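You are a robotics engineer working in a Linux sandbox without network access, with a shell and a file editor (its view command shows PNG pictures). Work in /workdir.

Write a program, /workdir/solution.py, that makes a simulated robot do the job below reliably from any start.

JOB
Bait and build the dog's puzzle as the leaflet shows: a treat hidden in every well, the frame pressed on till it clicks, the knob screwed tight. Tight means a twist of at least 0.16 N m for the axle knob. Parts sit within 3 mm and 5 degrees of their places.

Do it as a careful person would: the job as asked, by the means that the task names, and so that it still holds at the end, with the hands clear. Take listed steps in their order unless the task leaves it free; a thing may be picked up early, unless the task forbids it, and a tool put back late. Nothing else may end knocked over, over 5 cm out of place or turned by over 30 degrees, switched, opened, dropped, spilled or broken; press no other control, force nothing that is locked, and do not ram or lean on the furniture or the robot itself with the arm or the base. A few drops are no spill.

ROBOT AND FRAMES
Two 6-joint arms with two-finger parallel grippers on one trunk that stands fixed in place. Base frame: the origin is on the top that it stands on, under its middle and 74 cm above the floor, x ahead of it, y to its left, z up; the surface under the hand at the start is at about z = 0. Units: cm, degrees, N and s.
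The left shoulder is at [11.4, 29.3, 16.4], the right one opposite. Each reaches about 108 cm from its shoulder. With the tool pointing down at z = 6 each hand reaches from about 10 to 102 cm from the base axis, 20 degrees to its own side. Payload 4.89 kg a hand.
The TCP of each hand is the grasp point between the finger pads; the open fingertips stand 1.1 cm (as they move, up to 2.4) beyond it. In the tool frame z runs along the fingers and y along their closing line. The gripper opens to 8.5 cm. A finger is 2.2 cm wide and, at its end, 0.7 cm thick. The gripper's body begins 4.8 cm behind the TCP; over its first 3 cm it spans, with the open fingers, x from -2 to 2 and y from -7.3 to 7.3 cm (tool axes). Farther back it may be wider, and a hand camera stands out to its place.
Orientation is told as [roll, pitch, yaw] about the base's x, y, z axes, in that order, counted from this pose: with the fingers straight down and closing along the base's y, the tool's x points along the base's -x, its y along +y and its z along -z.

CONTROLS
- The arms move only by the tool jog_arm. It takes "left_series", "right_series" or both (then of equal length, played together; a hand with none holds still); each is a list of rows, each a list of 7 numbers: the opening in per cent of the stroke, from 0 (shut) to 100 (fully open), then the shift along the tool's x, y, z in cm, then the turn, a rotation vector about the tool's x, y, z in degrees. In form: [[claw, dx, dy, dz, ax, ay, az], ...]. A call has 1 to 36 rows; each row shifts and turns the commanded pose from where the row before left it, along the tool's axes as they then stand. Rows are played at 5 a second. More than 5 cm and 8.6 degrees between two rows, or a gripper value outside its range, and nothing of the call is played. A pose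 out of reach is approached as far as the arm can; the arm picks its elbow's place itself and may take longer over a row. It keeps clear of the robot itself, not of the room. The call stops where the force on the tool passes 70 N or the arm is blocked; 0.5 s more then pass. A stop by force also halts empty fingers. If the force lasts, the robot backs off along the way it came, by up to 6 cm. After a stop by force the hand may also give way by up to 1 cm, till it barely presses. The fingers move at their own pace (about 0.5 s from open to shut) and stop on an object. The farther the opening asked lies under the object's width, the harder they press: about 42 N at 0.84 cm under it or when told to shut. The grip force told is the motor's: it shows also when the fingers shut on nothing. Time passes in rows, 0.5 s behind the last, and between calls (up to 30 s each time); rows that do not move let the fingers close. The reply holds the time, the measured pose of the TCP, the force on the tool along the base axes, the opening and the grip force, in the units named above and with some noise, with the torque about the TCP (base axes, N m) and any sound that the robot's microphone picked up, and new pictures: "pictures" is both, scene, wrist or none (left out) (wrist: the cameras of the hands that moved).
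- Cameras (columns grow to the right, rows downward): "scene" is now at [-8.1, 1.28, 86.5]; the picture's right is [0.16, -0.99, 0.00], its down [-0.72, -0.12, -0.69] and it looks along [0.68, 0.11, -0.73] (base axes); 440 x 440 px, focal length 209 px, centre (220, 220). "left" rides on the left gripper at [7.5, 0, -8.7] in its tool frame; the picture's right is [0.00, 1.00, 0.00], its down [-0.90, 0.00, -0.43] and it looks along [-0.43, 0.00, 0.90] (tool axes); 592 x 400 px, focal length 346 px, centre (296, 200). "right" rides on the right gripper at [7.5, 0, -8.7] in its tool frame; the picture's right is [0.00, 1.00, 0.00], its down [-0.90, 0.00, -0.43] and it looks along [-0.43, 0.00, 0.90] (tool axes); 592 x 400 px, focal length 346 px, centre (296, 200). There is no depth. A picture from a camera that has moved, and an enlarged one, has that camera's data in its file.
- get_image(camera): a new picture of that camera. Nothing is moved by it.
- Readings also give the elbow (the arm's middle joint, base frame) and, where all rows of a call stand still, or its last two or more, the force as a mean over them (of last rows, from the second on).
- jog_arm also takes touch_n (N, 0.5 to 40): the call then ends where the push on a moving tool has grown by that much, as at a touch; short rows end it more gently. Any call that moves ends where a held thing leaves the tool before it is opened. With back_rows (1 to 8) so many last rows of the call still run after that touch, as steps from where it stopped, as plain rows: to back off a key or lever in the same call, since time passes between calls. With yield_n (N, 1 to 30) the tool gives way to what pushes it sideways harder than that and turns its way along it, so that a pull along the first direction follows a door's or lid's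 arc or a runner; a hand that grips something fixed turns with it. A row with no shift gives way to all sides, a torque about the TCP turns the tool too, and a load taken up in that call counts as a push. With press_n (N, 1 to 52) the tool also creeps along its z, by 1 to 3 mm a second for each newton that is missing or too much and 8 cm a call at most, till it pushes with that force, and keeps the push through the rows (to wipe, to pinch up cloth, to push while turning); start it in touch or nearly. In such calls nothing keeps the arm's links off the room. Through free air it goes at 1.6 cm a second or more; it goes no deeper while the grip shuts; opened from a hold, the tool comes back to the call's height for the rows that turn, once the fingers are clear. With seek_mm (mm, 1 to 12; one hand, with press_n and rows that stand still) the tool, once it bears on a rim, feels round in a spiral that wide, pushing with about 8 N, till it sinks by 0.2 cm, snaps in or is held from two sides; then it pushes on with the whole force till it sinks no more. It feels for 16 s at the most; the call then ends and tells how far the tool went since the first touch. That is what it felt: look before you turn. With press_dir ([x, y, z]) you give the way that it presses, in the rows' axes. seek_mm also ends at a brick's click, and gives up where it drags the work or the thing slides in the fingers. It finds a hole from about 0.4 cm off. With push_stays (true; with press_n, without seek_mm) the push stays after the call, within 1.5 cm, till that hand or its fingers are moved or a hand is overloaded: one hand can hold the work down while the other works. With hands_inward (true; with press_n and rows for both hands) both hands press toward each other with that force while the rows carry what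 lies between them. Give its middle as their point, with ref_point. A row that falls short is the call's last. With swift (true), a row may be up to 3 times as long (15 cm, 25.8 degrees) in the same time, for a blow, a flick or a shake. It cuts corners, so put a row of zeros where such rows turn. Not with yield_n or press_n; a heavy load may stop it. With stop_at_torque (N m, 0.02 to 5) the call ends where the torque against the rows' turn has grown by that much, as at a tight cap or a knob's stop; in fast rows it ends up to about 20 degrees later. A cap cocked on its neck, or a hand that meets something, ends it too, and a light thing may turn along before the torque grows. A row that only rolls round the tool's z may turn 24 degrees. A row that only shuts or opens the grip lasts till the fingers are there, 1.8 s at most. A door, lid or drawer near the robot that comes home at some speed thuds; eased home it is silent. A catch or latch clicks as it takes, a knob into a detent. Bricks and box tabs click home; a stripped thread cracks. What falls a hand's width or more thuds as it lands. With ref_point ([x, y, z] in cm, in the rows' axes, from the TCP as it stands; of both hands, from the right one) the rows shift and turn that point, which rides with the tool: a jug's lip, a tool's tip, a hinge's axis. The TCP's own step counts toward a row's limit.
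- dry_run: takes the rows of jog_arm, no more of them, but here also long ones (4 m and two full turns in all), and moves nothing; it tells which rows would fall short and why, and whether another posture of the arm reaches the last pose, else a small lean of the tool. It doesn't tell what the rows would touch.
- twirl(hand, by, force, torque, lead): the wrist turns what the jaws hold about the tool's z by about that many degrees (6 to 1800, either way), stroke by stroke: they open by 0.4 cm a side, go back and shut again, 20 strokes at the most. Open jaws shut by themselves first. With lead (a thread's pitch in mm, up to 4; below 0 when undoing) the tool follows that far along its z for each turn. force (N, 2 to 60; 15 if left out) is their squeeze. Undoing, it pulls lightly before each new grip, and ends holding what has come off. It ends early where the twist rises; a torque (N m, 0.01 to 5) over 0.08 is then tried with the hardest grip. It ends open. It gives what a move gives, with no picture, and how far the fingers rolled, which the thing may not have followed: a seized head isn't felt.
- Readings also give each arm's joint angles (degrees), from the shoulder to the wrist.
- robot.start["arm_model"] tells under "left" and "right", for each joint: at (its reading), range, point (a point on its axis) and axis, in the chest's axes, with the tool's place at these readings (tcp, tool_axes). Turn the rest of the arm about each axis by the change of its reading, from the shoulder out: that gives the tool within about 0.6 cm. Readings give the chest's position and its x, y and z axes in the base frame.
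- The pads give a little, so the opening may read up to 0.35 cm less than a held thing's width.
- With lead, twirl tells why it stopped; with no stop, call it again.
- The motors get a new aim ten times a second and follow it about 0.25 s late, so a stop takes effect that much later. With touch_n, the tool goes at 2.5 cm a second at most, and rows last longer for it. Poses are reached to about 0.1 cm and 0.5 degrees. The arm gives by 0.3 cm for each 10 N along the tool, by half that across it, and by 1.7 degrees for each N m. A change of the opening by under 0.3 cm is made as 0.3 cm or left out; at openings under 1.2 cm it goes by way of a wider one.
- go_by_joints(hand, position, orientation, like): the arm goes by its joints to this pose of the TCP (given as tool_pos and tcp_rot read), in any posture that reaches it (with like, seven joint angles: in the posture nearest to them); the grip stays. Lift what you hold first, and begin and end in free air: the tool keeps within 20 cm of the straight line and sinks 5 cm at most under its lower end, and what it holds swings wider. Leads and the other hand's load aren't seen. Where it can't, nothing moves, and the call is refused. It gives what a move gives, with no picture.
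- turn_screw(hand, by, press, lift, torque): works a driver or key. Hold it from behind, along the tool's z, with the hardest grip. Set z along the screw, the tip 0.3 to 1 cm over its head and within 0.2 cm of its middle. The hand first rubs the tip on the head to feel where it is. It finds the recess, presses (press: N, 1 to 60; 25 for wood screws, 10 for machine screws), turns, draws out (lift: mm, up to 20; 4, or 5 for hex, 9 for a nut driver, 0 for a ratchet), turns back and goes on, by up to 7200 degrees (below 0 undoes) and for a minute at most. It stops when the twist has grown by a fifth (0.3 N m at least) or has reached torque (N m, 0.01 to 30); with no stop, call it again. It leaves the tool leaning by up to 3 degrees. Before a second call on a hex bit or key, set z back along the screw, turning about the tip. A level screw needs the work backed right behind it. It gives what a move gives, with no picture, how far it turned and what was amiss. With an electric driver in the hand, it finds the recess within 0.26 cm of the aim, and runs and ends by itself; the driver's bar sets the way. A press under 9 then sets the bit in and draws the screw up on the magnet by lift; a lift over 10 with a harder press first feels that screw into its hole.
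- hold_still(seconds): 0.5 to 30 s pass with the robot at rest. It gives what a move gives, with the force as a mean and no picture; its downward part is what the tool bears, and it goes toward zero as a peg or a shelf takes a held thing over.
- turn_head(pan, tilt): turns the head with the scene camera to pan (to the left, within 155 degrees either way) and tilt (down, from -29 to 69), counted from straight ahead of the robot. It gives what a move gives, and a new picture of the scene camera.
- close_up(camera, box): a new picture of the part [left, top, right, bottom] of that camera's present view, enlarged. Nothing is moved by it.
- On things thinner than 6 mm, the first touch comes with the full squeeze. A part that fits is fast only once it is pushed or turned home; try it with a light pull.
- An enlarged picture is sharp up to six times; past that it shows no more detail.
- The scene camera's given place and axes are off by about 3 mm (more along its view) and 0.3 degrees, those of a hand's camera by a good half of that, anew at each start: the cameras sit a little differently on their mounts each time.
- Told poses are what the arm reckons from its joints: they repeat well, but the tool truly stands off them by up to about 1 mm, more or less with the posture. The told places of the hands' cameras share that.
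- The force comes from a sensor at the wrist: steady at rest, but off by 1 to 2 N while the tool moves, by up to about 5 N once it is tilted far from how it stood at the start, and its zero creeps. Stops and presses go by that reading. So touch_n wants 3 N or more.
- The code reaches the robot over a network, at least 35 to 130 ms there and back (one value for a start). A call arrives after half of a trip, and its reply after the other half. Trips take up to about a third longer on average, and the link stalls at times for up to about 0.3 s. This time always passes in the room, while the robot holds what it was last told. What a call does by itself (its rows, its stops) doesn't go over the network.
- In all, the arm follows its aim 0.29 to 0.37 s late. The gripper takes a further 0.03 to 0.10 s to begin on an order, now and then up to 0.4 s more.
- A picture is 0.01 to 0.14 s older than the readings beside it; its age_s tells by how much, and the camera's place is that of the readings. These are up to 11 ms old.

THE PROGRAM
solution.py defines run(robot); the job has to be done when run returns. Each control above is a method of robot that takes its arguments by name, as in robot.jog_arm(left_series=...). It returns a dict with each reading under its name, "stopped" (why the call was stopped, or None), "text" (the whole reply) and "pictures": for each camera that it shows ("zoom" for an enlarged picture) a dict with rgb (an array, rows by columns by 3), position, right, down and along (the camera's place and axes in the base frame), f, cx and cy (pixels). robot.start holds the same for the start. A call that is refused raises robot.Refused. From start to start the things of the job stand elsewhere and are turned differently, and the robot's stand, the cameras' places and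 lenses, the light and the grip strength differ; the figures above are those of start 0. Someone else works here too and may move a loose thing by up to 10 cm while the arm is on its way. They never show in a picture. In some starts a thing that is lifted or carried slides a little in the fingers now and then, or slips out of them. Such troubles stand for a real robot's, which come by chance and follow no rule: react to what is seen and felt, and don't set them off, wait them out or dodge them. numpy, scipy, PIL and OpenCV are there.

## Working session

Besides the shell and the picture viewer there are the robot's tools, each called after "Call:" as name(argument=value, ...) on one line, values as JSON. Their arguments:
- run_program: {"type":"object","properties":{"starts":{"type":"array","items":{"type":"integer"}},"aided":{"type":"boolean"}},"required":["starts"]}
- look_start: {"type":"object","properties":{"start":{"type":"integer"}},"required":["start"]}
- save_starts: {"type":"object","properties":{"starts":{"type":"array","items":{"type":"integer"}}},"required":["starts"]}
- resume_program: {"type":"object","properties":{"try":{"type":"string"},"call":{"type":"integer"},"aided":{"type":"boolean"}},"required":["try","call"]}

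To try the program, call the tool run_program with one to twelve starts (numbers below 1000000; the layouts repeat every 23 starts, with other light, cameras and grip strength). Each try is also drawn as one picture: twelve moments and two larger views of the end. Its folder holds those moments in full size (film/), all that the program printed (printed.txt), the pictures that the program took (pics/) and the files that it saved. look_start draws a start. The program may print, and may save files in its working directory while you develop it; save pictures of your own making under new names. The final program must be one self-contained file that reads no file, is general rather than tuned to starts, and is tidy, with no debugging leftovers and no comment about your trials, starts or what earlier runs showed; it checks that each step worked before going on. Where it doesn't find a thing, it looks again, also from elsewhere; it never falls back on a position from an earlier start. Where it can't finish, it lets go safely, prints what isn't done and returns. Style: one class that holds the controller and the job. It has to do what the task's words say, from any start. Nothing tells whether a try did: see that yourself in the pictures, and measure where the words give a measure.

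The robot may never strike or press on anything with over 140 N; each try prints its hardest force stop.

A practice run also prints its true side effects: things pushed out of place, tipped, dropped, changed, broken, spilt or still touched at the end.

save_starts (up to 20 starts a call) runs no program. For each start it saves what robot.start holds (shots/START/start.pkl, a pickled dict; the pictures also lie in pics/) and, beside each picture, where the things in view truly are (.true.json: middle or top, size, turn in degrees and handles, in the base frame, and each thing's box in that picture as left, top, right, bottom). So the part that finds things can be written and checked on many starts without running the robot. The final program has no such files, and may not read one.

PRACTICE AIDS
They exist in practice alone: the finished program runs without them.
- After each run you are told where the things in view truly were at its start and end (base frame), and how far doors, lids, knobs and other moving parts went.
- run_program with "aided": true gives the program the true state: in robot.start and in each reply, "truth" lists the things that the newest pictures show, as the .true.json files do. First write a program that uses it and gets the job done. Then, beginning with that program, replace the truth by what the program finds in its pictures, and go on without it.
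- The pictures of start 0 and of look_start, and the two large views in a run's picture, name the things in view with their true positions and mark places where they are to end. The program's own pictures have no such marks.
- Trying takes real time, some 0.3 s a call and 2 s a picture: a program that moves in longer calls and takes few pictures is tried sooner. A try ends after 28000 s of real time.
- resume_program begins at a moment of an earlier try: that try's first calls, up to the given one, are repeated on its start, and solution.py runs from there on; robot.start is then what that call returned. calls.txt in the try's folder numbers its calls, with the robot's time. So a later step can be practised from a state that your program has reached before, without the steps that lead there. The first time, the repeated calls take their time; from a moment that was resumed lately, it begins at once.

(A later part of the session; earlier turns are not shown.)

```bash
cd /workdir && cut -c1-260 runs/010_start8/log.txt; grep -h -E "pick|check_load|calibrate|best_fit\(easel" runs/010_start{2,21}/log.txt | cut -c1-220
```

```text
   2    0.0  best_fit(base  (V2)) -> (<62.90 59.15 3.20 y2.4 t0.0> 0.19) 
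   6    2.5  best_fit(base  (V6)) -> (<49.77 7.63 3.20 y-0.0 t0.0> 0.80) 
   6    2.5 find_base() -> None 
   7    2.5 * jog_arm {} pos[29.93, 27.52, 36.0] rot[0.0, -0.3, 0.1] F[-0.1, 0.6, -0.4] T[-0.07, 0.0, -0.02] w8.52 g0.1 left joints allow a turn about the tool's z of: [170.0, -170.0]
   8    4.4 * jog_arm {} pos[35.93, -31.94, 33.98] rot[0.2, -0.2, 0.0] F[0.0, -0.2, -0.5] T[0.03, 0.01, 0.01] w8.52 g0.1 right joints allow a turn about the tool's z of: [180.0, -160.0]
  10    7.8  best_fit(easel  (V10)) -> (<30.30 9.32 0.00 y-0.0 t0.0> 0.57) 
  10    7.8 find_easel() -> None 
  11    7.8  * jog_arm {} pos[49.82, -0.37, 33.93] rot[0.0, 0.0, 0.0] F[0.2, -0.3, 0.0] T[0.06, 0.03, 0.0] w8.52 g0.0 right joints allow a turn about the tool's z of: [140.0, -200.0]
  12   11.2  * jog_arm {} pos[49.71, -0.4, 22.23] rot[-0.1, 0.0, 0.0] F[0.2, 0.6, 0.4] T[-0.07, 0.02, 0.01] w8.52 g0.0 right joints allow a turn about the tool's z of: [140.0, -200.0]
  15   13.6  * jog_arm {} pos[49.8, 7.6, 22.18] rot[-0.2, -0.1, -79.7] F[0.7, -0.5, -0.4] T[0.07, 0.1, 0.0] w8.52 g0.1 right joints allow a turn about the tool's z of: [50.0, -290.0]
  16   16.6  * jog_arm {} pos[49.8, 7.61, 21.21] rot[0.3, 0.3, -80.2] F[-0.1, -0.2, 1.1] T[0.02, 0.0, 0.0] w8.52 g0.1 right joints allow a turn about the tool's z of: [50.0, -290.0]
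  19   18.7  * jog_arm {} pos[49.81, 7.62, 21.2] rot[0.0, 0.0, 0.1] F[0.2, 0.7, 0.3] T[-0.08, 0.02, 0.0] w8.52 g0.0 right joints allow a turn about the tool's z of: [130.0, -210.0]
  20   21.7  * jog_arm {} pos[49.74, 7.63, 14.19] rot[0.0, 0.0, 0.0] F[0.1, -0.3, 0.7] T[0.04, 0.01, 0.02] w8.52 g0.0 right joints allow a turn about the tool's z of: [130.0, -210.0]
  23   23.9  * jog_arm {} pos[49.76, 7.65, 21.22] rot[0.0, -0.1, 0.0] F[0.4, -0.4, 0.4] T[0.08, 0.06, -0.01] w8.52 g0.0 right joints allow a turn about the tool's z of: [130.0, -210.0]
  24   25.1  * jog_arm {} pos[49.76, 7.65, 21.18] rot[0.0, -0.1, 79.8] F[0.8, -0.2, 0.2] T[0.05, 0.11, -0.01] w8.52 g0.1 right joints allow a turn about the tool's z of: [210.0, -130.0]
  27   28.9  * jog_arm {} pos[49.75, 7.62, 22.23] rot[0.0, -0.1, 79.8] F[-0.7, 0.6, -0.3] T[-0.08, -0.09, -0.01] w8.52 g0.1 right joints allow a turn about the tool's z of: [210.0, -130.0]
  28   29.9  * jog_arm {} pos[49.79, 15.65, 22.2] rot[-0.4, 0.2, 0.1] F[0.3, -0.3, -1.0] T[0.04, 0.03, 0.0] w8.52 g0.1 right joints allow a turn about the tool's z of: [130.0, -210.0]
  30   33.8  fit(base <49.77 7.63 3.20 y-0.0 t0.0> (V14)) -> <49.81 7.77 3.11 y0.1 t0.1> 
  30   33.8  fit(base <49.77 7.63 3.20 y-0.0 t0.0> (V18)) -> <49.73 8.17 3.06 y0.1 t0.0> 
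  30   33.8  fit(base <49.77 7.63 3.20 y-0.0 t0.0> (V22)) -> <49.84 7.78 3.03 y0.1 t0.1> 
  30   33.8  fit(base <49.77 7.63 3.20 y-0.0 t0.0> (V26)) -> <50.18 7.83 3.08 y0.1 t0.0> 
  30   33.8  fit(base <49.77 7.63 3.20 y-0.0 t0.0> (V30)) -> <49.80 7.81 3.09 y0.1 t0.1> 
  30   33.8  fit(base <49.99 8.03 3.20 y0.1 t0.0> (V14)) -> <49.98 8.00 3.23 y0.1 t0.1> 
  30   33.8  fit(base <49.99 8.03 3.20 y0.1 t0.0> (V18)) -> <49.99 8.04 3.19 y0.1 t0.0> 
  30   33.8  fit(base <49.99 8.03 3.20 y0.1 t0.0> (V22)) -> <50.01 8.02 3.17 y0.1 t0.1> 
  30   33.8  fit(base <49.99 8.03 3.20 y0.1 t0.0> (V26)) -> <49.98 8.04 3.22 y0.1 t0.1> 
  30   33.8  fit(base <49.99 8.03 3.20 y0.1 t0.0> (V30)) -> <49.97 8.04 3.24 y0.1 t0.1> 
  30   33.8  fit(base <49.99 8.03 3.20 y0.1 t0.0> (V14)) -> <49.98 8.00 3.23 y0.1 t0.1> 
  30   33.8  fit(base <49.99 8.03 3.20 y0.1 t0.0> (V18)) -> <49.99 8.04 3.19 y0.1 t0.0> 
  30   33.8  fit(base <49.99 8.03 3.20 y0.1 t0.0> (V22)) -> <50.01 8.02 3.17 y0.1 t0.1> 
  30   33.8  fit(base <49.99 8.03 3.20 y0.1 t0.0> (V26)) -> <49.98 8.04 3.22 y0.1 t0.1> 
  30   33.8  fit(base <49.99 8.03 3.20 y0.1 t0.0> (V30)) -> <49.97 8.04 3.24 y0.1 t0.1> 
  30   33.8  agreement(base) -> 0.90 
  30   33.8 calibrate() -> None (0.26 0.23 -0.05)(0.02 -0.05 -0.05)<49.99 8.03 3.20 y0.1 t0.0>
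  31   33.8  * jog_arm {} pos[49.71, 15.58, 34.92] rot[-0.4, 0.2, 0.2] F[0.7, 0.1, 0.1] T[-0.01, 0.11, -0.01] w8.52 g0.1 right joints allow a turn about the tool's z of: [130.0, -210.0]
  32   35.5  * jog_arm {} pos[40.65, -22.3, 34.91] rot[0.3, 12.0, -0.2] F[-0.1, 0.0, -0.6] T[-0.03, 0.02, -0.01] w8.52 g0.0 right joints allow a turn about the tool's z of: [160.0, -180.0]
  34   39.4  fit(mat <52.77 7.63 1.00 y-0.0 t0.0> (V34)) -> <52.94 7.70 1.00 y0.0 t0.0> 
  35   39.4  * jog_arm {} pos[40.7, -22.28, 35.0] rot[0.1, 12.0, -0.2] F[0.4, 0.3, 0.1] T[-0.06, 0.06, 0.0] w8.52 g0.0 right joints allow a turn about the tool's z of: [160.0, -180.0]
  36   41.5  * jog_arm {} pos[50.94, -4.27, 35.01] rot[0.0, 12.1, -0.2] F[0.1, -0.6, 0.0] T[0.06, 0.0, -0.03] w8.52 g0.0 right joints allow a turn about the tool's z of: [150.0, -200.0]
  38   44.5  fit(mat <52.94 7.70 1.00 y0.0 t0.0> (V38)) -> <52.95 8.08 1.00 y0.1 t0.0> 
  38   44.5 survey() -> None con 40.6 29.7 0.71; fra 64.3 -22.0 0.51; lid 43.6 -14.6 0.72; yel 38.6 -22.3 0.65; ora 40.3 -35.3 0.57; pin 55.3 -15.6 0.80; tre 52.9 27.7 0.82; tre 66.9 27.8 0.80; tre 63.6 34.4 0.79; tre 51.9 32.4 0.54; rin 48.0 -25.3 0.78; kno 5
  39   44.5  * jog_arm {} pos[12.42, -0.39, 35.0] rot[-30.0, 0.0, 90.2] F[1.6, -0.8, 0.4] T[0.16, 0.28, 0.1] w6.04 g0.1 right joints allow a turn about the tool's z of: [180.0, -160.0]
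  40   49.1  * jog_arm {} pos[12.47, -0.1, 31.25] rot[-29.9, 0.0, 90.1] F[0.9, -1.3, 0.3] T[0.2, 0.18, 0.14] w6.04 g0.0 right joints allow a turn about the tool's z of: [180.0, -160.0]
  43   51.1  * jog_arm {'touch_n': 5} pos[15.53, -0.25, 25.86] rot[-29.9, -0.1, 90.1] F[0.4, -1.1, 0.1] T[0.16, 0.09, 0.12] w6.04 g0.0 right joints allow a turn about the tool's z of: [190.0, -150.0]
  46   55.6  * jog_arm {} pos[15.54, -0.25, 25.88] rot[-30.2, 0.0, 90.0] F[-0.1, -1.0, -0.1] T[0.1, 0.19, 0.16] w0.29 g37.1 right joints allow a turn about the tool's z of: [190.0, -150.0]
  47   57.4  * jog_arm {} pos[15.52, -9.56, 25.85] rot[-30.2, 0.1, 90.0] F[0.6, -1.1, 0.9] T[0.11, 0.29, 0.22] w0.29 g37.4 right joints allow a turn about the tool's z of: [190.0, -150.0]
  48   60.5  * jog_arm {} pos[15.52, -9.57, 25.85] rot[-30.2, 0.1, 90.0] F[1.3, -1.3, 0.2] T[0.2, 0.22, 0.11] w5.24 g0.1 right joints allow a turn about the tool's z of: [190.0, -150.0]
  49   62.1  * jog_arm {} pos[13.25, -9.64, 29.75] rot[-30.2, 0.1, 90.0] F[1.1, -1.0, 0.0] T[0.17, 0.17, 0.09] w5.24 g0.0 right joints allow a turn about the tool's z of: [190.0, -150.0]
  50   63.4  * jog_arm {} pos[13.31, -9.61, 33.98] rot[-30.1, 0.1, 90.0] F[1.6, -0.8, 0.1] T[0.12, 0.25, 0.07] w5.24 g0.1 right joints allow a turn about the tool's z of: [190.0, -150.0]
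  51   64.6  * jog_arm {} pos[35.91, -32.06, 34.03] rot[0.2, -0.2, -0.3] F[-0.4, 0.2, 0.1] T[-0.03, -0.05, 0.0] w5.24 g0.2 right joints allow a turn about the tool's z of: [180.0, -160.0]
  53   68.8   best_fit(easel  (V53)) -> (<30.20 -0.10 0.00 y-0.2 t0.0> 0.57) 
  53   68.8  find_easel() -> None 
  53   68.8 slide_easel(<30.30 0.00 0.00 y-0.0 t0.0>) -> None 
  54   68.8 * jog_arm {} pos[36.0, -31.95, 34.05] rot[0.1, 0.2, -0.2] F[0.5, 0.0, 0.2] T[0.0, 0.07, 0.0] w5.24 g0.1 right joints allow a turn about the tool's z of: [180.0, -160.0]
  55   70.4 * jog_arm {} pos[36.02, -32.07, 34.03] rot[0.1, 0.2, 0.3] F[0.5, 0.3, -0.2] T[-0.04, 0.07, 0.0] w5.24 g0.0 right joints allow a turn about the tool's z of: [180.0, -160.0]
  56   71.3  * jog_arm {} pos[49.94, 15.89, 35.94] rot[0.1, 0.2, 0.1] F[0.2, 1.3, -0.7] T[-0.21, 0.03, -0.02] w8.52 g0.0 left joints allow a turn about the tool's z of: [190.0, -160.0]
  57   73.3  * jog_arm {} pos[50.08, 15.97, 22.26] rot[0.1, 0.1, 0.1] F[0.0, 0.9, 0.2] T[-0.12, 0.0, -0.01] w8.52 g0.1 left joints allow a turn about the tool's z of: [190.0, -160.0]
  60   75.9  * jog_arm {} pos[49.92, 8.04, 22.22] rot[0.1, -0.1, -80.0] F[-0.1, 0.5, -0.4] T[-0.06, -0.01, -0.01] w8.52 g0.1 left joints allow a turn about the tool's z of: [110.0, -230.0]
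  61   78.9  * jog_arm {} pos[49.92, 8.03, 21.18] rot[0.1, -0.2, -79.9] F[-0.3, 0.3, 0.2] T[-0.05, -0.05, -0.02] w8.52 g0.1 left joints allow a turn about the tool's z of: [110.0, -230.0]
  64   80.9  * jog_arm {} pos[50.02, 8.04, 21.18] rot[0.0, -0.2, 0.0] F[-0.3, 0.8, 0.1] T[-0.11, -0.03, -0.01] w8.52 g0.0 left joints allow a turn about the tool's z of: [190.0, -150.0]
  65   83.7  * jog_arm {} pos[49.94, 8.1, 14.27] rot[0.0, 0.4, 0.1] F[0.0, 0.6, 0.0] T[-0.09, 0.02, 0.0] w8.52 g0.1 left joints allow a turn about the tool's z of: [190.0, -150.0]
  68   85.9  * jog_arm {} pos[50.01, 8.07, 21.19] rot[-0.1, 0.2, 0.1] F[-0.2, 0.6, 0.3] T[-0.09, 0.0, 0.0] w8.52 g0.0 left joints allow a turn about the tool's z of: [190.0, -150.0]
  69   87.1  * jog_arm {} pos[50.01, 8.04, 21.15] rot[0.3, -0.2, 80.1] F[-0.3, 0.8, -0.4] T[-0.11, -0.03, -0.02] w8.52 g0.1 left joints allow a turn about the tool's z of: [280.0, -70.0]
  72   90.9  * jog_arm {} pos[49.99, 8.06, 22.2] rot[0.3, -0.2, 80.0] F[0.0, 0.6, -0.3] T[-0.06, 0.01, -0.02] w8.52 g0.1 left joints allow a turn about the tool's z of: [280.0, -70.0]
  73   92.0  * jog_arm {} pos[49.96, -0.0, 22.2] rot[0.2, -0.1, 0.3] F[0.1, 1.4, 0.2] T[-0.2, 0.04, 0.0] w8.52 g0.1 left joints allow a turn about the tool's z of: [200.0, -140.0]
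  75   95.8  fit(base <49.99 8.03 3.20 y0.1 t0.0> (V59)) -> <50.12 8.10 3.33 y0.2 t0.3> 
  75   95.8  fit(base <49.99 8.03 3.20 y0.1 t0.0> (V63)) -> <50.18 7.93 3.29 y0.1 t0.2> 
  75   95.8  fit(base <49.99 8.03 3.20 y0.1 t0.0> (V67)) -> <50.08 8.11 3.29 y0.2 t0.3> 
  75   95.8  fit(base <49.99 8.03 3.20 y0.1 t0.0> (V71)) -> <49.92 8.03 3.32 y0.1 t0.2> 
  75   95.8  fit(base <49.99 8.03 3.20 y0.1 t0.0> (V75)) -> <50.06 8.02 3.28 y0.2 t0.2> 
  75   95.8  fit(base <50.04 7.95 3.20 y-0.0 t0.0> (V59)) -> <50.04 7.97 3.20 y-0.0 t0.1> 
  75   95.8  fit(base <50.04 7.95 3.20 y-0.0 t0.0> (V63)) -> <50.05 7.96 3.20 y-0.1 t0.1> 
  75   95.8  fit(base <50.04 7.95 3.20 y-0.0 t0.0> (V67)) -> <50.05 7.95 3.20 y-0.0 t0.1> 
  75   95.8  fit(base <50.04 7.95 3.20 y-0.0 t0.0> (V71)) -> <50.04 7.96 3.23 y-0.1 t0.1> 
  75   95.8  fit(base <50.04 7.95 3.20 y-0.0 t0.0> (V75)) -> <50.03 7.90 3.23 y0.0 t0.0> 
  75   95.8  fit(base <50.04 7.95 3.20 y-0.0 t0.0> (V59)) -> <50.04 7.97 3.20 y-0.0 t0.0> 
  75   95.8  fit(base <50.04 7.95 3.20 y-0.0 t0.0> (V63)) -> <50.05 7.96 3.20 y-0.1 t0.1> 
  75   95.8  fit(base <50.04 7.95 3.20 y-0.0 t0.0> (V67)) -> <50.05 7.95 3.20 y-0.0 t0.1> 
  75   95.8  fit(base <50.04 7.95 3.20 y-0.0 t0.0> (V71)) -> <50.04 7.96 3.23 y-0.1 t0.1> 
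  75   95.8  fit(base <50.04 7.95 3.20 y-0.0 t0.0> (V75)) -> <50.03 7.90 3.23 y0.0 t0.0> 
  75   95.8  agreement(base) -> 0.90 
  75   95.8 calibrate() -> None (-0.24 -0.01 0.07)(0.16 0.17 0.31)<50.04 7.95 3.20 y-0.0 t0.0>
  76   95.8  * jog_arm {} pos[49.99, 0.1, 34.96] rot[0.0, -0.3, 0.3] F[0.0, 0.4, -0.5] T[-0.06, 0.02, -0.01] w8.52 g0.0 left joints allow a turn about the tool's z of: [200.0, -140.0]
  77   97.6  * jog_arm {} pos[40.83, 38.02, 34.97] rot[-0.2, 12.0, 0.0] F[1.0, 0.5, -0.5] T[-0.09, 0.16, 0.02] w8.52 g0.0 left joints allow a turn about the tool's z of: [160.0, -180.0]
  79  101.4  fit(mat <52.95 8.08 1.00 y0.1 t0.0> (V79)) -> <52.97 7.94 1.00 y-0.1 t0.0> 
  80  101.4  * jog_arm {} pos[51.04, 19.85, 34.98] rot[0.1, 12.2, 0.1] F[0.4, 1.0, -1.0] T[-0.17, 0.1, 0.04] w8.52 g0.0 left joints allow a turn about the tool's z of: [180.0, -160.0]
  82  105.6  fit(mat <52.97 7.94 1.00 y-0.1 t0.0> (V82)) -> <52.99 7.92 1.00 y-0.1 t0.0> 
  82  105.6 survey() -> None con 34.7 41.0 0.88; con 40.7 30.9 0.81; con 54.7 48.3 0.72; sli 50.7 41.6 0.88; sli 43.1 48.9 0.87; fra 64.3 -22.0 0.51; lid 43.6 -14.1 0.85; yel 38.6 -22.3 0.65; ora 40.3 -35.3 0.57; pin 55.3 -15.6 0.80; tre 34.4 48.3 0.79; tre 41
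  82  105.6 === STEP 0 a treat in a cone's well
  83  105.6 * jog_arm {} pos[51.53, 27.66, 34.96] rot[-0.3, 0.0, 0.0] F[-0.2, 0.9, 0.5] T[-0.12, -0.02, 0.0] w8.52 g0.1 left joints allow a turn about the tool's z of: [170.0, -170.0]
  84  108.1 * jog_arm {} pos[51.6, 27.63, 15.67] rot[0.4, -0.1, 0.0] F[0.1, 0.6, 0.2] T[-0.08, 0.04, 0.0] w8.52 g0.1 left joints allow a turn about the tool's z of: [170.0, -170.0]
  87  110.9  best_fit(treat  (V87)) -> (<53.07 27.77 0.95 y-2.4 t0.0> 0.96) 
  87  110.9 measure((treat <53.02 27.92 1.00 y-0.1 t0.0> 0.82)) -> (treat <53.07 27.77 0.95 y-2.4 t0.0> 0.96) 
  87  110.9  plan_grip((treat <53.07 27.77 0.95 y-2.4 t0.0> 0.96) <5.80 8.20 -2.00 y0.0 t0.0>) -> (<53.07 27.77 0.95 y-0.0 t0.0> <0.00 0.00 2.69 y0.0 t0.0> 4.10) 
  88  110.9  * jog_arm {} pos[53.06, 27.76, 15.72] rot[-0.2, 0.3, 0.0] F[-0.4, 0.6, 0.0] T[-0.07, -0.05, -0.01] w4.08 g0.2 left joints allow a turn about the tool's z of: [170.0, -170.0]
  89  112.8  * jog_arm {} pos[53.13, 27.77, 7.14] rot[-0.2, -0.2, 0.0] F[0.0, 0.5, 0.0] T[-0.09, 0.03, 0.0] w4.08 g0.0 left joints allow a turn about the tool's z of: [170.0, -170.0]
  91  115.2  fit(treat <53.07 27.77 0.95 y-0.0 t0.0> (V91)) -> <53.08 27.78 0.93 y0.0 t0.0> 
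  91  115.2  agreement(treat) -> 0.97 
  92  115.2  * jog_arm {} pos[53.06, 27.77, 6.57] rot[0.3, 0.3, 0.0] F[0.2, -0.1, 0.1] T[0.03, 0.03, 0.02] w4.08 g0.1 left joints allow a turn about the tool's z of: [170.0, -170.0]
  93  116.2  * jog_arm {'touch_n': 5} pos[53.12, 27.76, 3.67] rot[-0.2, -0.2, 0.0] F[-0.4, 0.7, 0.4] T[-0.1, -0.04, -0.01] w4.08 g0.1 left joints allow a turn about the tool's z of: [170.0, -170.0]
  94  118.5  * jog_arm {} pos[53.12, 27.77, 3.69] rot[-0.2, -0.2, 0.0] F[-0.5, 0.4, 0.2] T[-0.04, -0.08, -0.01] w2.16 g22.4 left joints allow a turn about the tool's z of: [170.0, -170.0]
  95  120.5  * jog_arm {} pos[53.08, 27.78, 6.66] rot[-0.2, -0.2, 0.0] F[-0.2, -0.2, 0.1] T[0.03, -0.01, 0.01] w2.16 g22.5 left joints allow a turn about the tool's z of: [170.0, -170.0]
  95  121.9 pick((treat <53.07 27.77 0.95 y-2.4 t0.0> 0.96) <5.80 8.20 -2.00 y0.0 t0.0>) -> True in hand <-0.05 0.02 -2.76 y0.0 t0.3> w2.16 g22.5
  96  121.9  * jog_arm {} pos[53.07, 27.77, 7.28] rot[-0.2, -0.2, 0.0] F[0.2, 0.5, 0.0] T[-0.07, 0.04, 0.0] w2.16 g22.9 left joints allow a turn about the tool's z of: [170.0, -170.0]
  97  122.8  * jog_arm {} pos[55.85, 16.13, 7.19] rot[0.0, -0.3, -15.2] F[-0.3, 0.6, 0.5] T[-0.09, -0.02, 0.0] w2.16 g23.3 left joints allow a turn about the tool's z of: [170.0, -170.0]
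  99  125.2   fit(treat <55.83 16.17 4.44 y-15.2 t0.2> (V99)) -> <55.82 16.13 4.41 y-15.2 t1.7> 
  99  125.2   agreement(treat) -> 0.55 
  99  125.2  check_load() -> True in hand <-0.04 -0.02 -2.79 y-0.0 t2.0> w2.16 g23.0
 100  125.2  fit(base <50.04 7.95 3.20 y-0.0 t0.0> (V100)) -> <50.06 8.00 3.18 y-0.0 t0.0> 
 101  125.2  * jog_arm {} pos[55.82, 16.26, 6.91] rot[-0.1, -2.0, -15.2] F[0.1, 0.3, -0.3] T[-0.03, 0.02, -0.01] w2.16 g23.0 left joints allow a turn about the tool's z of: [170.0, -170.0]
 102  126.3  * jog_arm {} pos[55.83, 16.26, 6.34] rot[-0.1, -2.1, -14.7] F[0.0, 0.0, 0.1] T[0.01, 0.02, -0.01] w2.16 g22.5 left joints allow a turn about the tool's z of: [170.0, -170.0]
 103  127.3  * jog_arm {'touch_n': 5} pos[55.73, 16.25, 5.78] rot[-0.3, -1.6, -15.2] F[0.1, 0.8, 0.1] T[-0.11, 0.02, -0.01] w2.16 g22.6 left joints allow a turn about the tool's z of: [170.0, -170.0]
 103  128.6 insert(<5.80 8.20 -0.20 y0.0 t0.0> 0.30) -> True 
 104  128.6 * jog_arm {} pos[55.74, 16.25, 5.77] rot[-0.3, -1.6, -15.2] F[-0.1, 0.9, 0.4] T[-0.12, -0.01, -0.01] w3.35 g0.1 left joints allow a turn about the tool's z of: [170.0, -170.0]
 105  130.0 * jog_arm {} pos[55.6, 16.24, 10.21] rot[-0.3, -1.6, -15.2] F[0.0, 0.3, 0.3] T[-0.02, 0.0, 0.0] w3.35 g0.1 left joints allow a turn about the tool's z of: [170.0, -170.0]
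 106  131.5  * jog_arm {} pos[55.59, 16.25, 15.24] rot[-0.3, -1.6, -15.2] F[-0.4, 0.4, -0.1] T[-0.04, -0.05, -0.01] w8.52 g0.0 left joints allow a turn about the tool's z of: [170.0, -170.0]
 108  133.9  fit(treat <55.86 16.20 1.18 y-0.0 t0.0> (V108)) -> <56.12 16.08 0.92 y-0.8 t6.1> 
 108  133.9  agreement(treat) -> 0.56 
 108  133.9 sits(treat <5.80 8.20 -2.00 y0.0 t0.0>) -> True 
 108  133.9 === STEP 3 a treat in a slider's well
 109  133.9 * jog_arm {} pos[55.58, 16.25, 15.76] rot[-0.3, -1.6, -15.2] F[0.1, 0.6, -0.2] T[-0.06, 0.03, -0.03] w8.52 g0.1 left joints allow a turn about the tool's z of: [170.0, -170.0]
 110  134.9 * jog_arm {} pos[65.54, 27.67, 15.62] rot[-0.3, 0.0, 0.1] F[0.4, 0.3, 0.2] T[-0.07, 0.06, 0.0] w8.52 g0.0 left joints allow a turn about the tool's z of: [170.0, -170.0]
 113  137.6  best_fit(treat  (V113)) -> (<67.28 27.70 0.96 y-2.0 t0.0> 0.96) 
 113  137.6 measure((treat <67.36 27.56 1.00 y-0.1 t0.0> 0.80)) -> (treat <67.28 27.70 0.96 y-2.0 t0.0> 0.96) 
 113  137.6  plan_grip((treat <67.28 27.70 0.96 y-2.0 t0.0> 0.96) <-5.00 0.00 -1.60 y0.0 t0.0>) -> (<67.28 27.70 0.96 y-0.0 t0.0> <0.00 0.00 2.69 y0.0 t0.0> 4.10) 
 114  137.6  * jog_arm {} pos[67.32, 27.64, 15.66] rot[-0.2, -0.1, 0.0] F[-0.5, 0.1, 0.1] T[-0.01, -0.04, 0.0] w4.08 g0.2 left joints allow a turn about the tool's z of: [170.0, -170.0]
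 115  139.4  * jog_arm {} pos[67.26, 27.75, 7.16] rot[0.4, 0.0, 0.0] F[-0.1, -0.1, 0.0] T[0.01, 0.0, 0.0] w4.08 g0.0 left joints allow a turn about the tool's z of: [170.0, -170.0]
 117  141.8  fit(treat <67.28 27.70 0.96 y-0.0 t0.0> (V117)) -> <67.29 27.69 0.94 y0.0 t0.0> 
 117  141.8  agreement(treat) -> 0.97 
 118  141.8  * jog_arm {} pos[67.25, 27.66, 6.66] rot[-0.2, 0.0, 0.0] F[-0.6, 0.5, 0.1] T[-0.07, -0.06, 0.01] w4.08 g0.0 left joints allow a turn about the tool's z of: [170.0, -170.0]
 119  142.8  * jog_arm {'touch_n': 5} pos[67.36, 27.65, 3.55] rot[-0.2, 0.0, 0.0] F[0.1, 0.4, 0.2] T[-0.07, 0.03, -0.01] w4.08 g0.0 left joints allow a turn about the tool's z of: [170.0, -170.0]
 120  145.2  * jog_arm {} pos[67.36, 27.65, 3.57] rot[-0.1, 0.0, 0.0] F[0.3, 0.5, 0.5] T[-0.07, 0.07, -0.01] w2.08 g20.9 left joints allow a turn about the tool's z of: [170.0, -170.0]
 121  147.4  * jog_arm {} pos[67.34, 27.65, 6.58] rot[-0.2, 0.0, 0.0] F[0.4, 0.8, 0.1] T[-0.13, 0.08, -0.03] w2.08 g21.3 left joints allow a turn about the tool's z of: [170.0, -170.0]
 121  148.9 pick((treat <67.28 27.70 0.96 y-2.0 t0.0> 0.96) <-5.00 0.00 -1.60 y0.0 t0.0>) -> True in hand <-0.07 0.04 -2.63 y0.0 t0.1> w2.08 g21.3
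 122  148.9  * jog_arm {} pos[67.39, 27.67, 7.88] rot[-0.2, 0.1, 0.0] F[-0.2, 0.3, -0.1] T[-0.05, 0.0, -0.01] w2.08 g21.4 left joints allow a turn about the tool's z of: [170.0, -170.0]
 123  149.9  * jog_arm {} pos[45.09, 8.02, 7.86] rot[0.1, 0.1, 14.9] F[0.2, 0.6, -0.4] T[-0.08, 0.04, -0.01] w2.08 g21.3 left joints allow a turn about the tool's z of: [210.0, -130.0]
 125  153.3   fit(treat <45.01 8.06 5.23 y14.9 t0.2> (V125)) -> <45.07 7.89 5.20 y14.9 t1.6> 
 125  153.3   agreement(treat) -> 0.57 
 125  153.3  check_load() -> True in hand <-0.06 -0.13 -2.66 y-0.0 t1.5> w2.08 g20.8
 126  153.3  fit(base <50.06 8.00 3.18 y-0.0 t0.0> (V126)) -> <50.04 7.93 3.17 y-0.0 t0.0> 
 127  153.3  * jog_arm {} pos[44.99, 7.98, 7.54] rot[0.2, -1.5, 14.9] F[-0.4, 0.3, 0.7] T[-0.06, -0.04, -0.03] w2.08 g21.2 left joints allow a turn about the tool's z of: [210.0, -130.0]
 128  154.5  * jog_arm {} pos[44.99, 8.12, 6.99] rot[0.2, -1.5, 14.9] F[0.0, 0.7, 0.4] T[-0.09, 0.02, 0.0] w2.08 g21.2 left joints allow a turn about the tool's z of: [210.0, -130.0]
 129  155.4  * jog_arm {'touch_n': 5} pos[44.97, 8.05, 6.39] rot[-0.2, -1.8, 15.3] F[-0.4, 1.4, 0.1] T[-0.19, -0.02, 0.0] w2.08 g21.3 left joints allow a turn about the tool's z of: [210.0, -130.0]
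 129  156.8 insert(<-5.00 0.00 0.60 y0.0 t0.0> 0.30) -> True 
 130  156.8 * jog_arm {} pos[44.97, 8.05, 6.39] rot[-0.2, -1.8, 15.3] F[-0.4, 0.8, 0.3] T[-0.12, -0.02, 0.0] w3.28 g0.1 left joints allow a turn about the tool's z of: [210.0, -130.0]
 131  158.1 * jog_arm {} pos[44.87, 8.06, 10.98] rot[-0.2, -1.8, 15.3] F[0.0, 0.9, 0.3] T[-0.12, 0.02, -0.01] w3.28 g0.1 left joints allow a turn about the tool's z of: [210.0, -130.0]
 132  159.7  * jog_arm {} pos[44.86, 8.06, 15.96] rot[-0.2, -1.8, 15.3] F[-0.2, 0.7, 0.0] T[-0.11, -0.01, 0.0] w8.52 g0.1 left joints allow a turn about the tool's z of: [210.0, -130.0]
 134  162.7  fit(treat <45.04 7.94 1.57 y-0.0 t0.0> (V134)) -> <45.21 7.96 1.23 y0.5 t1.5> 
 134  162.7  agreement(treat) -> 0.56 
 134  162.7 sits(treat <-5.00 0.00 -1.60 y0.0 t0.0>) -> True 
 134  162.7 === STEP 6 a slider over its well
 135  162.7 * jog_arm {} pos[49.48, 40.78, 15.91] rot[-0.2, 0.0, 30.0] F[-0.3, 0.5, -0.1] T[-0.06, -0.03, 0.0] w8.52 g0.0 left joints allow a turn about the tool's z of: [180.0, -160.0]
 136  165.4 * jog_arm {} pos[49.45, 40.92, 15.57] rot[-0.1, -0.1, 30.0] F[0.0, 0.3, -0.1] T[-0.03, 0.02, -0.01] w8.52 g0.0 left joints allow a turn about the tool's z of: [180.0, -160.0]
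 139  167.4  best_fit(slider  (V139)) -> (<50.83 41.69 1.04 y91.6 t0.0> 0.96) 
 139  167.4 measure((slider <50.72 41.60 1.00 y89.9 t0.0> 0.92)) -> (slider <50.83 41.69 1.04 y91.6 t0.0> 0.96) 
 139  167.4  plan_grip((slider <50.83 41.69 1.04 y91.6 t0.0> 0.96) <-5.00 0.00 0.00 y0.0 t0.0>) -> (<50.83 41.69 1.04 y91.6 t0.0> <0.00 0.00 3.51 y0.0 t0.0> 3.10) 
 140  167.4  * jog_arm {} pos[50.78, 41.62, 15.55] rot[0.3, 0.1, 91.5] F[-0.3, 0.9, 0.2] T[-0.13, -0.06, -0.02] w3.16 g0.1 left joints allow a turn about the tool's z of: [250.0, -100.0]
 141  170.1  * jog_arm {} pos[50.83, 41.74, 8.05] rot[0.0, -0.3, 91.4] F[-0.4, 0.5, 0.4] T[-0.07, -0.05, -0.01] w3.16 g0.1 left joints allow a turn about the tool's z of: [250.0, -100.0]
 143  172.2  fit(slider <50.83 41.69 1.04 y91.6 t0.0> (V143)) -> <50.87 41.69 1.04 y91.7 t0.1> 
 143  172.2  agreement(slider) -> 0.97 
 144  172.2  * jog_arm {} pos[50.85, 41.74, 7.54] rot[0.0, 0.2, 91.9] F[-0.3, 0.4, 0.0] T[-0.06, -0.02, 0.0] w3.16 g0.1 left joints allow a turn about the tool's z of: [250.0, -100.0]
 145  173.3  * jog_arm {'touch_n': 5} pos[50.85, 41.71, 4.53] rot[0.0, 0.2, 91.9] F[-0.3, 0.4, 0.2] T[-0.04, -0.03, 0.02] w3.16 g0.2 left joints allow a turn about the tool's z of: [250.0, -100.0]
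 146  175.6  * jog_arm {} pos[50.85, 41.7, 4.53] rot[0.0, 0.2, 91.4] F[-0.4, 0.5, 0.7] T[-0.05, -0.04, 0.02] w1.6 g32.0 left joints allow a turn about the tool's z of: [250.0, -100.0]
 147  176.9  * jog_arm {} pos[50.85, 41.7, 7.57] rot[0.0, 0.2, 91.4] F[0.0, 0.8, -0.7] T[-0.1, 0.02, -0.02] w1.6 g32.2 left joints allow a turn about the tool's z of: [250.0, -100.0]
 147  178.5 pick((slider <50.83 41.69 1.04 y91.6 t0.0> 0.96) <-5.00 0.00 0.00 y0.0 t0.0>) -> True in hand <0.00 -0.02 -3.49 y0.3 t0.1> w1.6 g32.2
 148  178.5  * jog_arm {} pos[50.86, 41.72, 8.66] rot[-0.1, 0.2, 91.4] F[0.3, 0.5, -0.3] T[-0.05, 0.04, -0.01] w1.6 g31.3 left joints allow a turn about the tool's z of: [250.0, -100.0]
 149  179.4  * jog_arm {} pos[45.2, 7.89, 8.67] rot[0.0, 0.1, 0.1] F[0.0, 0.9, -0.1] T[-0.14, 0.03, -0.01] w1.6 g31.9 left joints allow a turn about the tool's z of: [200.0, -150.0]
 151  183.7   fit(slider <45.21 7.91 5.17 y0.4 t0.0> (V151)) -> <45.26 7.90 5.13 y4.5 t0.1> 
 151  183.7   agreement(slider) -> 0.92 
 151  183.7  check_load() -> True in hand <0.05 -0.03 -3.53 y4.4 t0.1> w1.6 g32.2
 152  183.7  fit(base <50.04 7.93 3.17 y-0.0 t0.0> (V152)) -> <50.02 7.95 3.18 y-0.0 t0.0> 
 153  183.7  * jog_arm {} pos[44.97, 8.04, 8.31] rot[0.0, 0.1, -4.7] F[0.3, 0.4, -0.1] T[-0.01, 0.05, 0.0] w1.6 g32.0 left joints allow a turn about the tool's z of: [190.0, -150.0]
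 154  184.7  * jog_arm {} pos[44.99, 7.9, 7.78] rot[0.0, 0.1, -4.1] F[-0.1, 0.3, -0.2] T[-0.06, 0.0, 0.02] w1.6 g31.6 left joints allow a turn about the tool's z of: [190.0, -150.0]
 155  185.7  * jog_arm {'touch_n': 5} pos[44.98, 8.0, 6.79] rot[0.1, -0.4, -4.7] F[0.0, 0.0, -0.5] T[0.0, 0.02, 0.02] w1.6 g31.8 left joints allow a turn about the tool's z of: [190.0, -150.0]
 155  187.4 insert(<-5.00 0.00 0.00 y0.0 t0.0> 0.80) -> True 
 156  187.4 * jog_arm {} pos[44.98, 7.99, 6.79] rot[0.1, -0.3, -4.7] F[0.2, 0.0, -0.1] T[0.0, 0.04, 0.03] w2.83 g0.1 left joints allow a turn about the tool's z of: [190.0, -150.0]
 157  188.7 * jog_arm {} pos[44.94, 8.02, 11.23] rot[0.1, -0.4, -4.7] F[0.0, 0.4, -0.5] T[-0.05, 0.01, -0.02] w2.83 g0.1 left joints allow a turn about the tool's z of: [190.0, -150.0]
 158  190.3  * jog_arm {} pos[44.95, 7.99, 16.22] rot[0.0, -0.1, -4.7] F[-0.4, 0.1, -0.6] T[-0.03, -0.04, 0.0] w8.52 g0.0 left joints allow a turn about the tool's z of: [190.0, -150.0]
 160  192.7  fit(slider <45.02 7.95 3.18 y-0.0 t0.0> (V160)) -> <44.98 7.95 3.42 y-0.2 t8.8> 
 160  192.7  agreement(slider) -> 0.91 
 160  192.7 sits(slider <-5.00 0.00 0.00 y0.0 t0.0>) -> True 
 161  192.7 * jog_arm {} pos[44.9, 8.13, 36.12] rot[-0.1, -0.1, -4.7] F[-0.1, 0.2, 0.6] T[-0.03, -0.01, -0.02] w8.52 g0.0 left joints allow a turn about the tool's z of: [190.0, -150.0]
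 162  194.5 * jog_arm {} pos[29.92, 27.35, 35.86] rot[-0.1, -0.2, 0.2] F[0.1, 0.4, 0.0] T[-0.02, 0.04, 0.0] w8.52 g0.1 left joints allow a turn about the tool's z of: [170.0, -170.0]
 163  196.7  * jog_arm {} pos[29.94, 27.46, 36.06] rot[0.1, -0.1, 0.2] F[0.2, 0.3, -0.5] T[-0.04, 0.07, 0.0] w8.52 g0.0 left joints allow a turn about the tool's z of: [170.0, -170.0]
 164  197.6  * jog_arm {} pos[30.02, 27.45, 35.97] rot[0.1, -0.1, 0.2] F[0.1, 0.2, -0.2] T[-0.03, 0.05, -0.01] w8.52 g0.1 left joints allow a turn about the tool's z of: [170.0, -170.0]
 165  198.5  * jog_arm {} pos[12.39, -9.46, 33.85] rot[-30.1, 0.2, 89.7] F[1.1, -0.5, -0.4] T[0.11, 0.13, 0.07] w6.04 g0.0 right joints allow a turn about the tool's z of: [190.0, -160.0]
 166  201.7  * jog_arm {} pos[12.39, -9.54, 31.12] rot[-30.2, 0.2, 89.7] F[1.9, -0.9, -0.1] T[0.15, 0.26, 0.11] w6.04 g0.0 right joints allow a turn about the tool's z of: [190.0, -160.0]
 169  203.7  * jog_arm {'touch_n': 5} pos[15.32, -9.54, 25.89] rot[-30.0, 0.0, 90.0] F[1.2, -1.1, 0.7] T[0.17, 0.22, 0.13] w6.04 g0.1 right joints allow a turn about the tool's z of: [190.0, -150.0]
 172  207.9  * jog_arm {} pos[15.31, -9.55, 25.88] rot[-30.0, 0.0, 90.1] F[0.6, -1.2, 0.6] T[0.16, 0.25, 0.14] w0.29 g37.9 right joints allow a turn about the tool's z of: [190.0, -150.0]
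 173  209.6  * jog_arm {} pos[15.48, -0.2, 25.84] rot[-30.0, 0.3, 90.0] F[1.2, -0.6, 0.2] T[0.01, 0.23, 0.11] w0.29 g37.4 right joints allow a turn about the tool's z of: [190.0, -150.0]
 174  212.7  * jog_arm {} pos[15.49, -0.19, 25.88] rot[-30.0, 0.0, 90.0] F[1.4, -0.5, 0.2] T[0.09, 0.21, 0.07] w5.32 g0.2 right joints allow a turn about the tool's z of: [190.0, -150.0]
 175  214.2  * jog_arm {} pos[13.3, -0.22, 29.82] rot[-30.0, 0.0, 90.0] F[1.0, -1.7, -0.2] T[0.26, 0.15, 0.15] w5.32 g0.2 right joints allow a turn about the tool's z of: [190.0, -160.0]
 176  215.8  * jog_arm {} pos[13.27, -0.23, 33.95] rot[-30.0, -0.1, 90.0] F[0.9, -1.0, -0.3] T[0.16, 0.12, 0.09] w5.32 g0.0 right joints allow a turn about the tool's z of: [190.0, -160.0]
 177  216.9  * jog_arm {} pos[36.06, -31.98, 33.95] rot[0.3, -0.2, 0.3] F[-0.2, -0.4, -0.5] T[0.05, -0.03, -0.01] w5.32 g0.0 right joints allow a turn about the tool's z of: [180.0, -160.0]
 179  221.1   best_fit(easel  (V179)) -> (<30.09 9.20 0.00 y-0.1 t0.0> 0.57) 
 179  221.1  find_easel() -> None 
 179  221.1 slide_easel(<30.30 9.32 0.00 y-0.0 t0.0>) -> None 
 179  221.1 END
   6    5.7  best_fit(easel  (V6)) -> (<28.20 -0.11 0.00 y-6.8 t0.0> 0.67) 
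  26   30.1 calibrate() -> None (0.01 -0.02 -0.17)(0.11 0.05 -0.26)<50.02 -2.01 3.20 y0.1 t0.0>
  56   69.8 calibrate() -> None (-0.02 0.05 0.23)(0.29 -0.04 0.25)<50.00 -2.05 3.20 y-0.1 t0.0>
  77   97.6 pick((treat <57.84 17.94 0.94 y-2.4 t0.0> 0.90) <5.80 8.20 -2.00 y0.0 t0.0>) -> True in hand <-0.08 -0.01 -2.65 y14.8 t0.3> w2.28 g23.3
  81  101.7  check_load() -> True in hand <-0.00 -0.02 -2.70 y14.8 t2.5> w2.28 g22.8
 103  125.0 pick((treat <48.94 30.46 0.94 y-2.4 t0.0> 0.91) <-5.00 0.00 -1.60 y0.0 t0.0>) -> True in hand <-0.02 0.02 -2.73 y-0.0 t0.5> w2.24 g21.3
 107  129.6  check_load() -> True in hand <0.02 -0.04 -2.76 y0.0 t2.1> w2.24 g20.6
 129  151.5 pick((slider <49.50 21.96 1.04 y-0.0 t0.0> 0.88) <-5.00 0.00 0.00 y0.0 t0.0>) -> True in hand <-0.01 -0.03 -3.48 y-0.4 t0.4> w1.6 g35.2
 133  155.6  check_load() -> True in hand <0.05 -0.00 -3.60 y-0.2 t0.7> w1.6 g35.3
   6    6.7  best_fit(easel  (V6)) -> (<32.85 -0.84 0.00 y-5.7 t0.0> 0.58) 
  26   33.4 calibrate() -> None (0.16 0.13 -0.17)(0.18 -0.01 0.01)<50.00 7.99 3.20 y0.0 t0.0>
  56   74.7 calibrate() -> None (-0.21 -0.02 -0.06)(0.14 -0.08 -0.01)<50.12 8.04 3.20 y0.1 t0.0>
  77  103.5 pick((treat <58.03 28.79 0.96 y-2.1 t0.0> 0.97) <5.80 8.20 -2.00 y0.0 t0.0>) -> True in hand <0.00 0.03 -2.80 y0.3 t0.1> w2.07 g30.5
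  81  107.2  check_load() -> True in hand <0.03 0.14 -2.82 y0.3 t0.7> w2.07 g29.9
 103  131.6 pick((treat <68.46 8.13 0.96 y-1.6 t0.0> 0.97) <-5.00 0.00 -1.60 y0.0 t0.0>) -> True in hand <-0.04 0.02 -2.67 y15.1 t0.0> w2.07 g29.2
 107  135.7  check_load() -> True in hand <0.04 0.10 -2.69 y15.1 t1.1> w2.07 g29.1
 133  164.5 pick((slider <34.74 35.70 0.58 y8.1 t12.2> 0.80) <-5.00 0.00 0.00 y0.0 t0.0>) -> False 
 150  183.5 pick((slider <34.73 35.71 0.66 y7.8 t10.2> 0.85) <-5.00 0.00 0.00 y0.0 t0.0>) -> True in hand <-0.01 -0.07 -4.31 y0.0 t0.2> w1.59 g46.9
 155  189.2  check_load() -> True in hand <0.03 0.04 -4.35 y-0.5 t0.3> w1.59 g46.6
```

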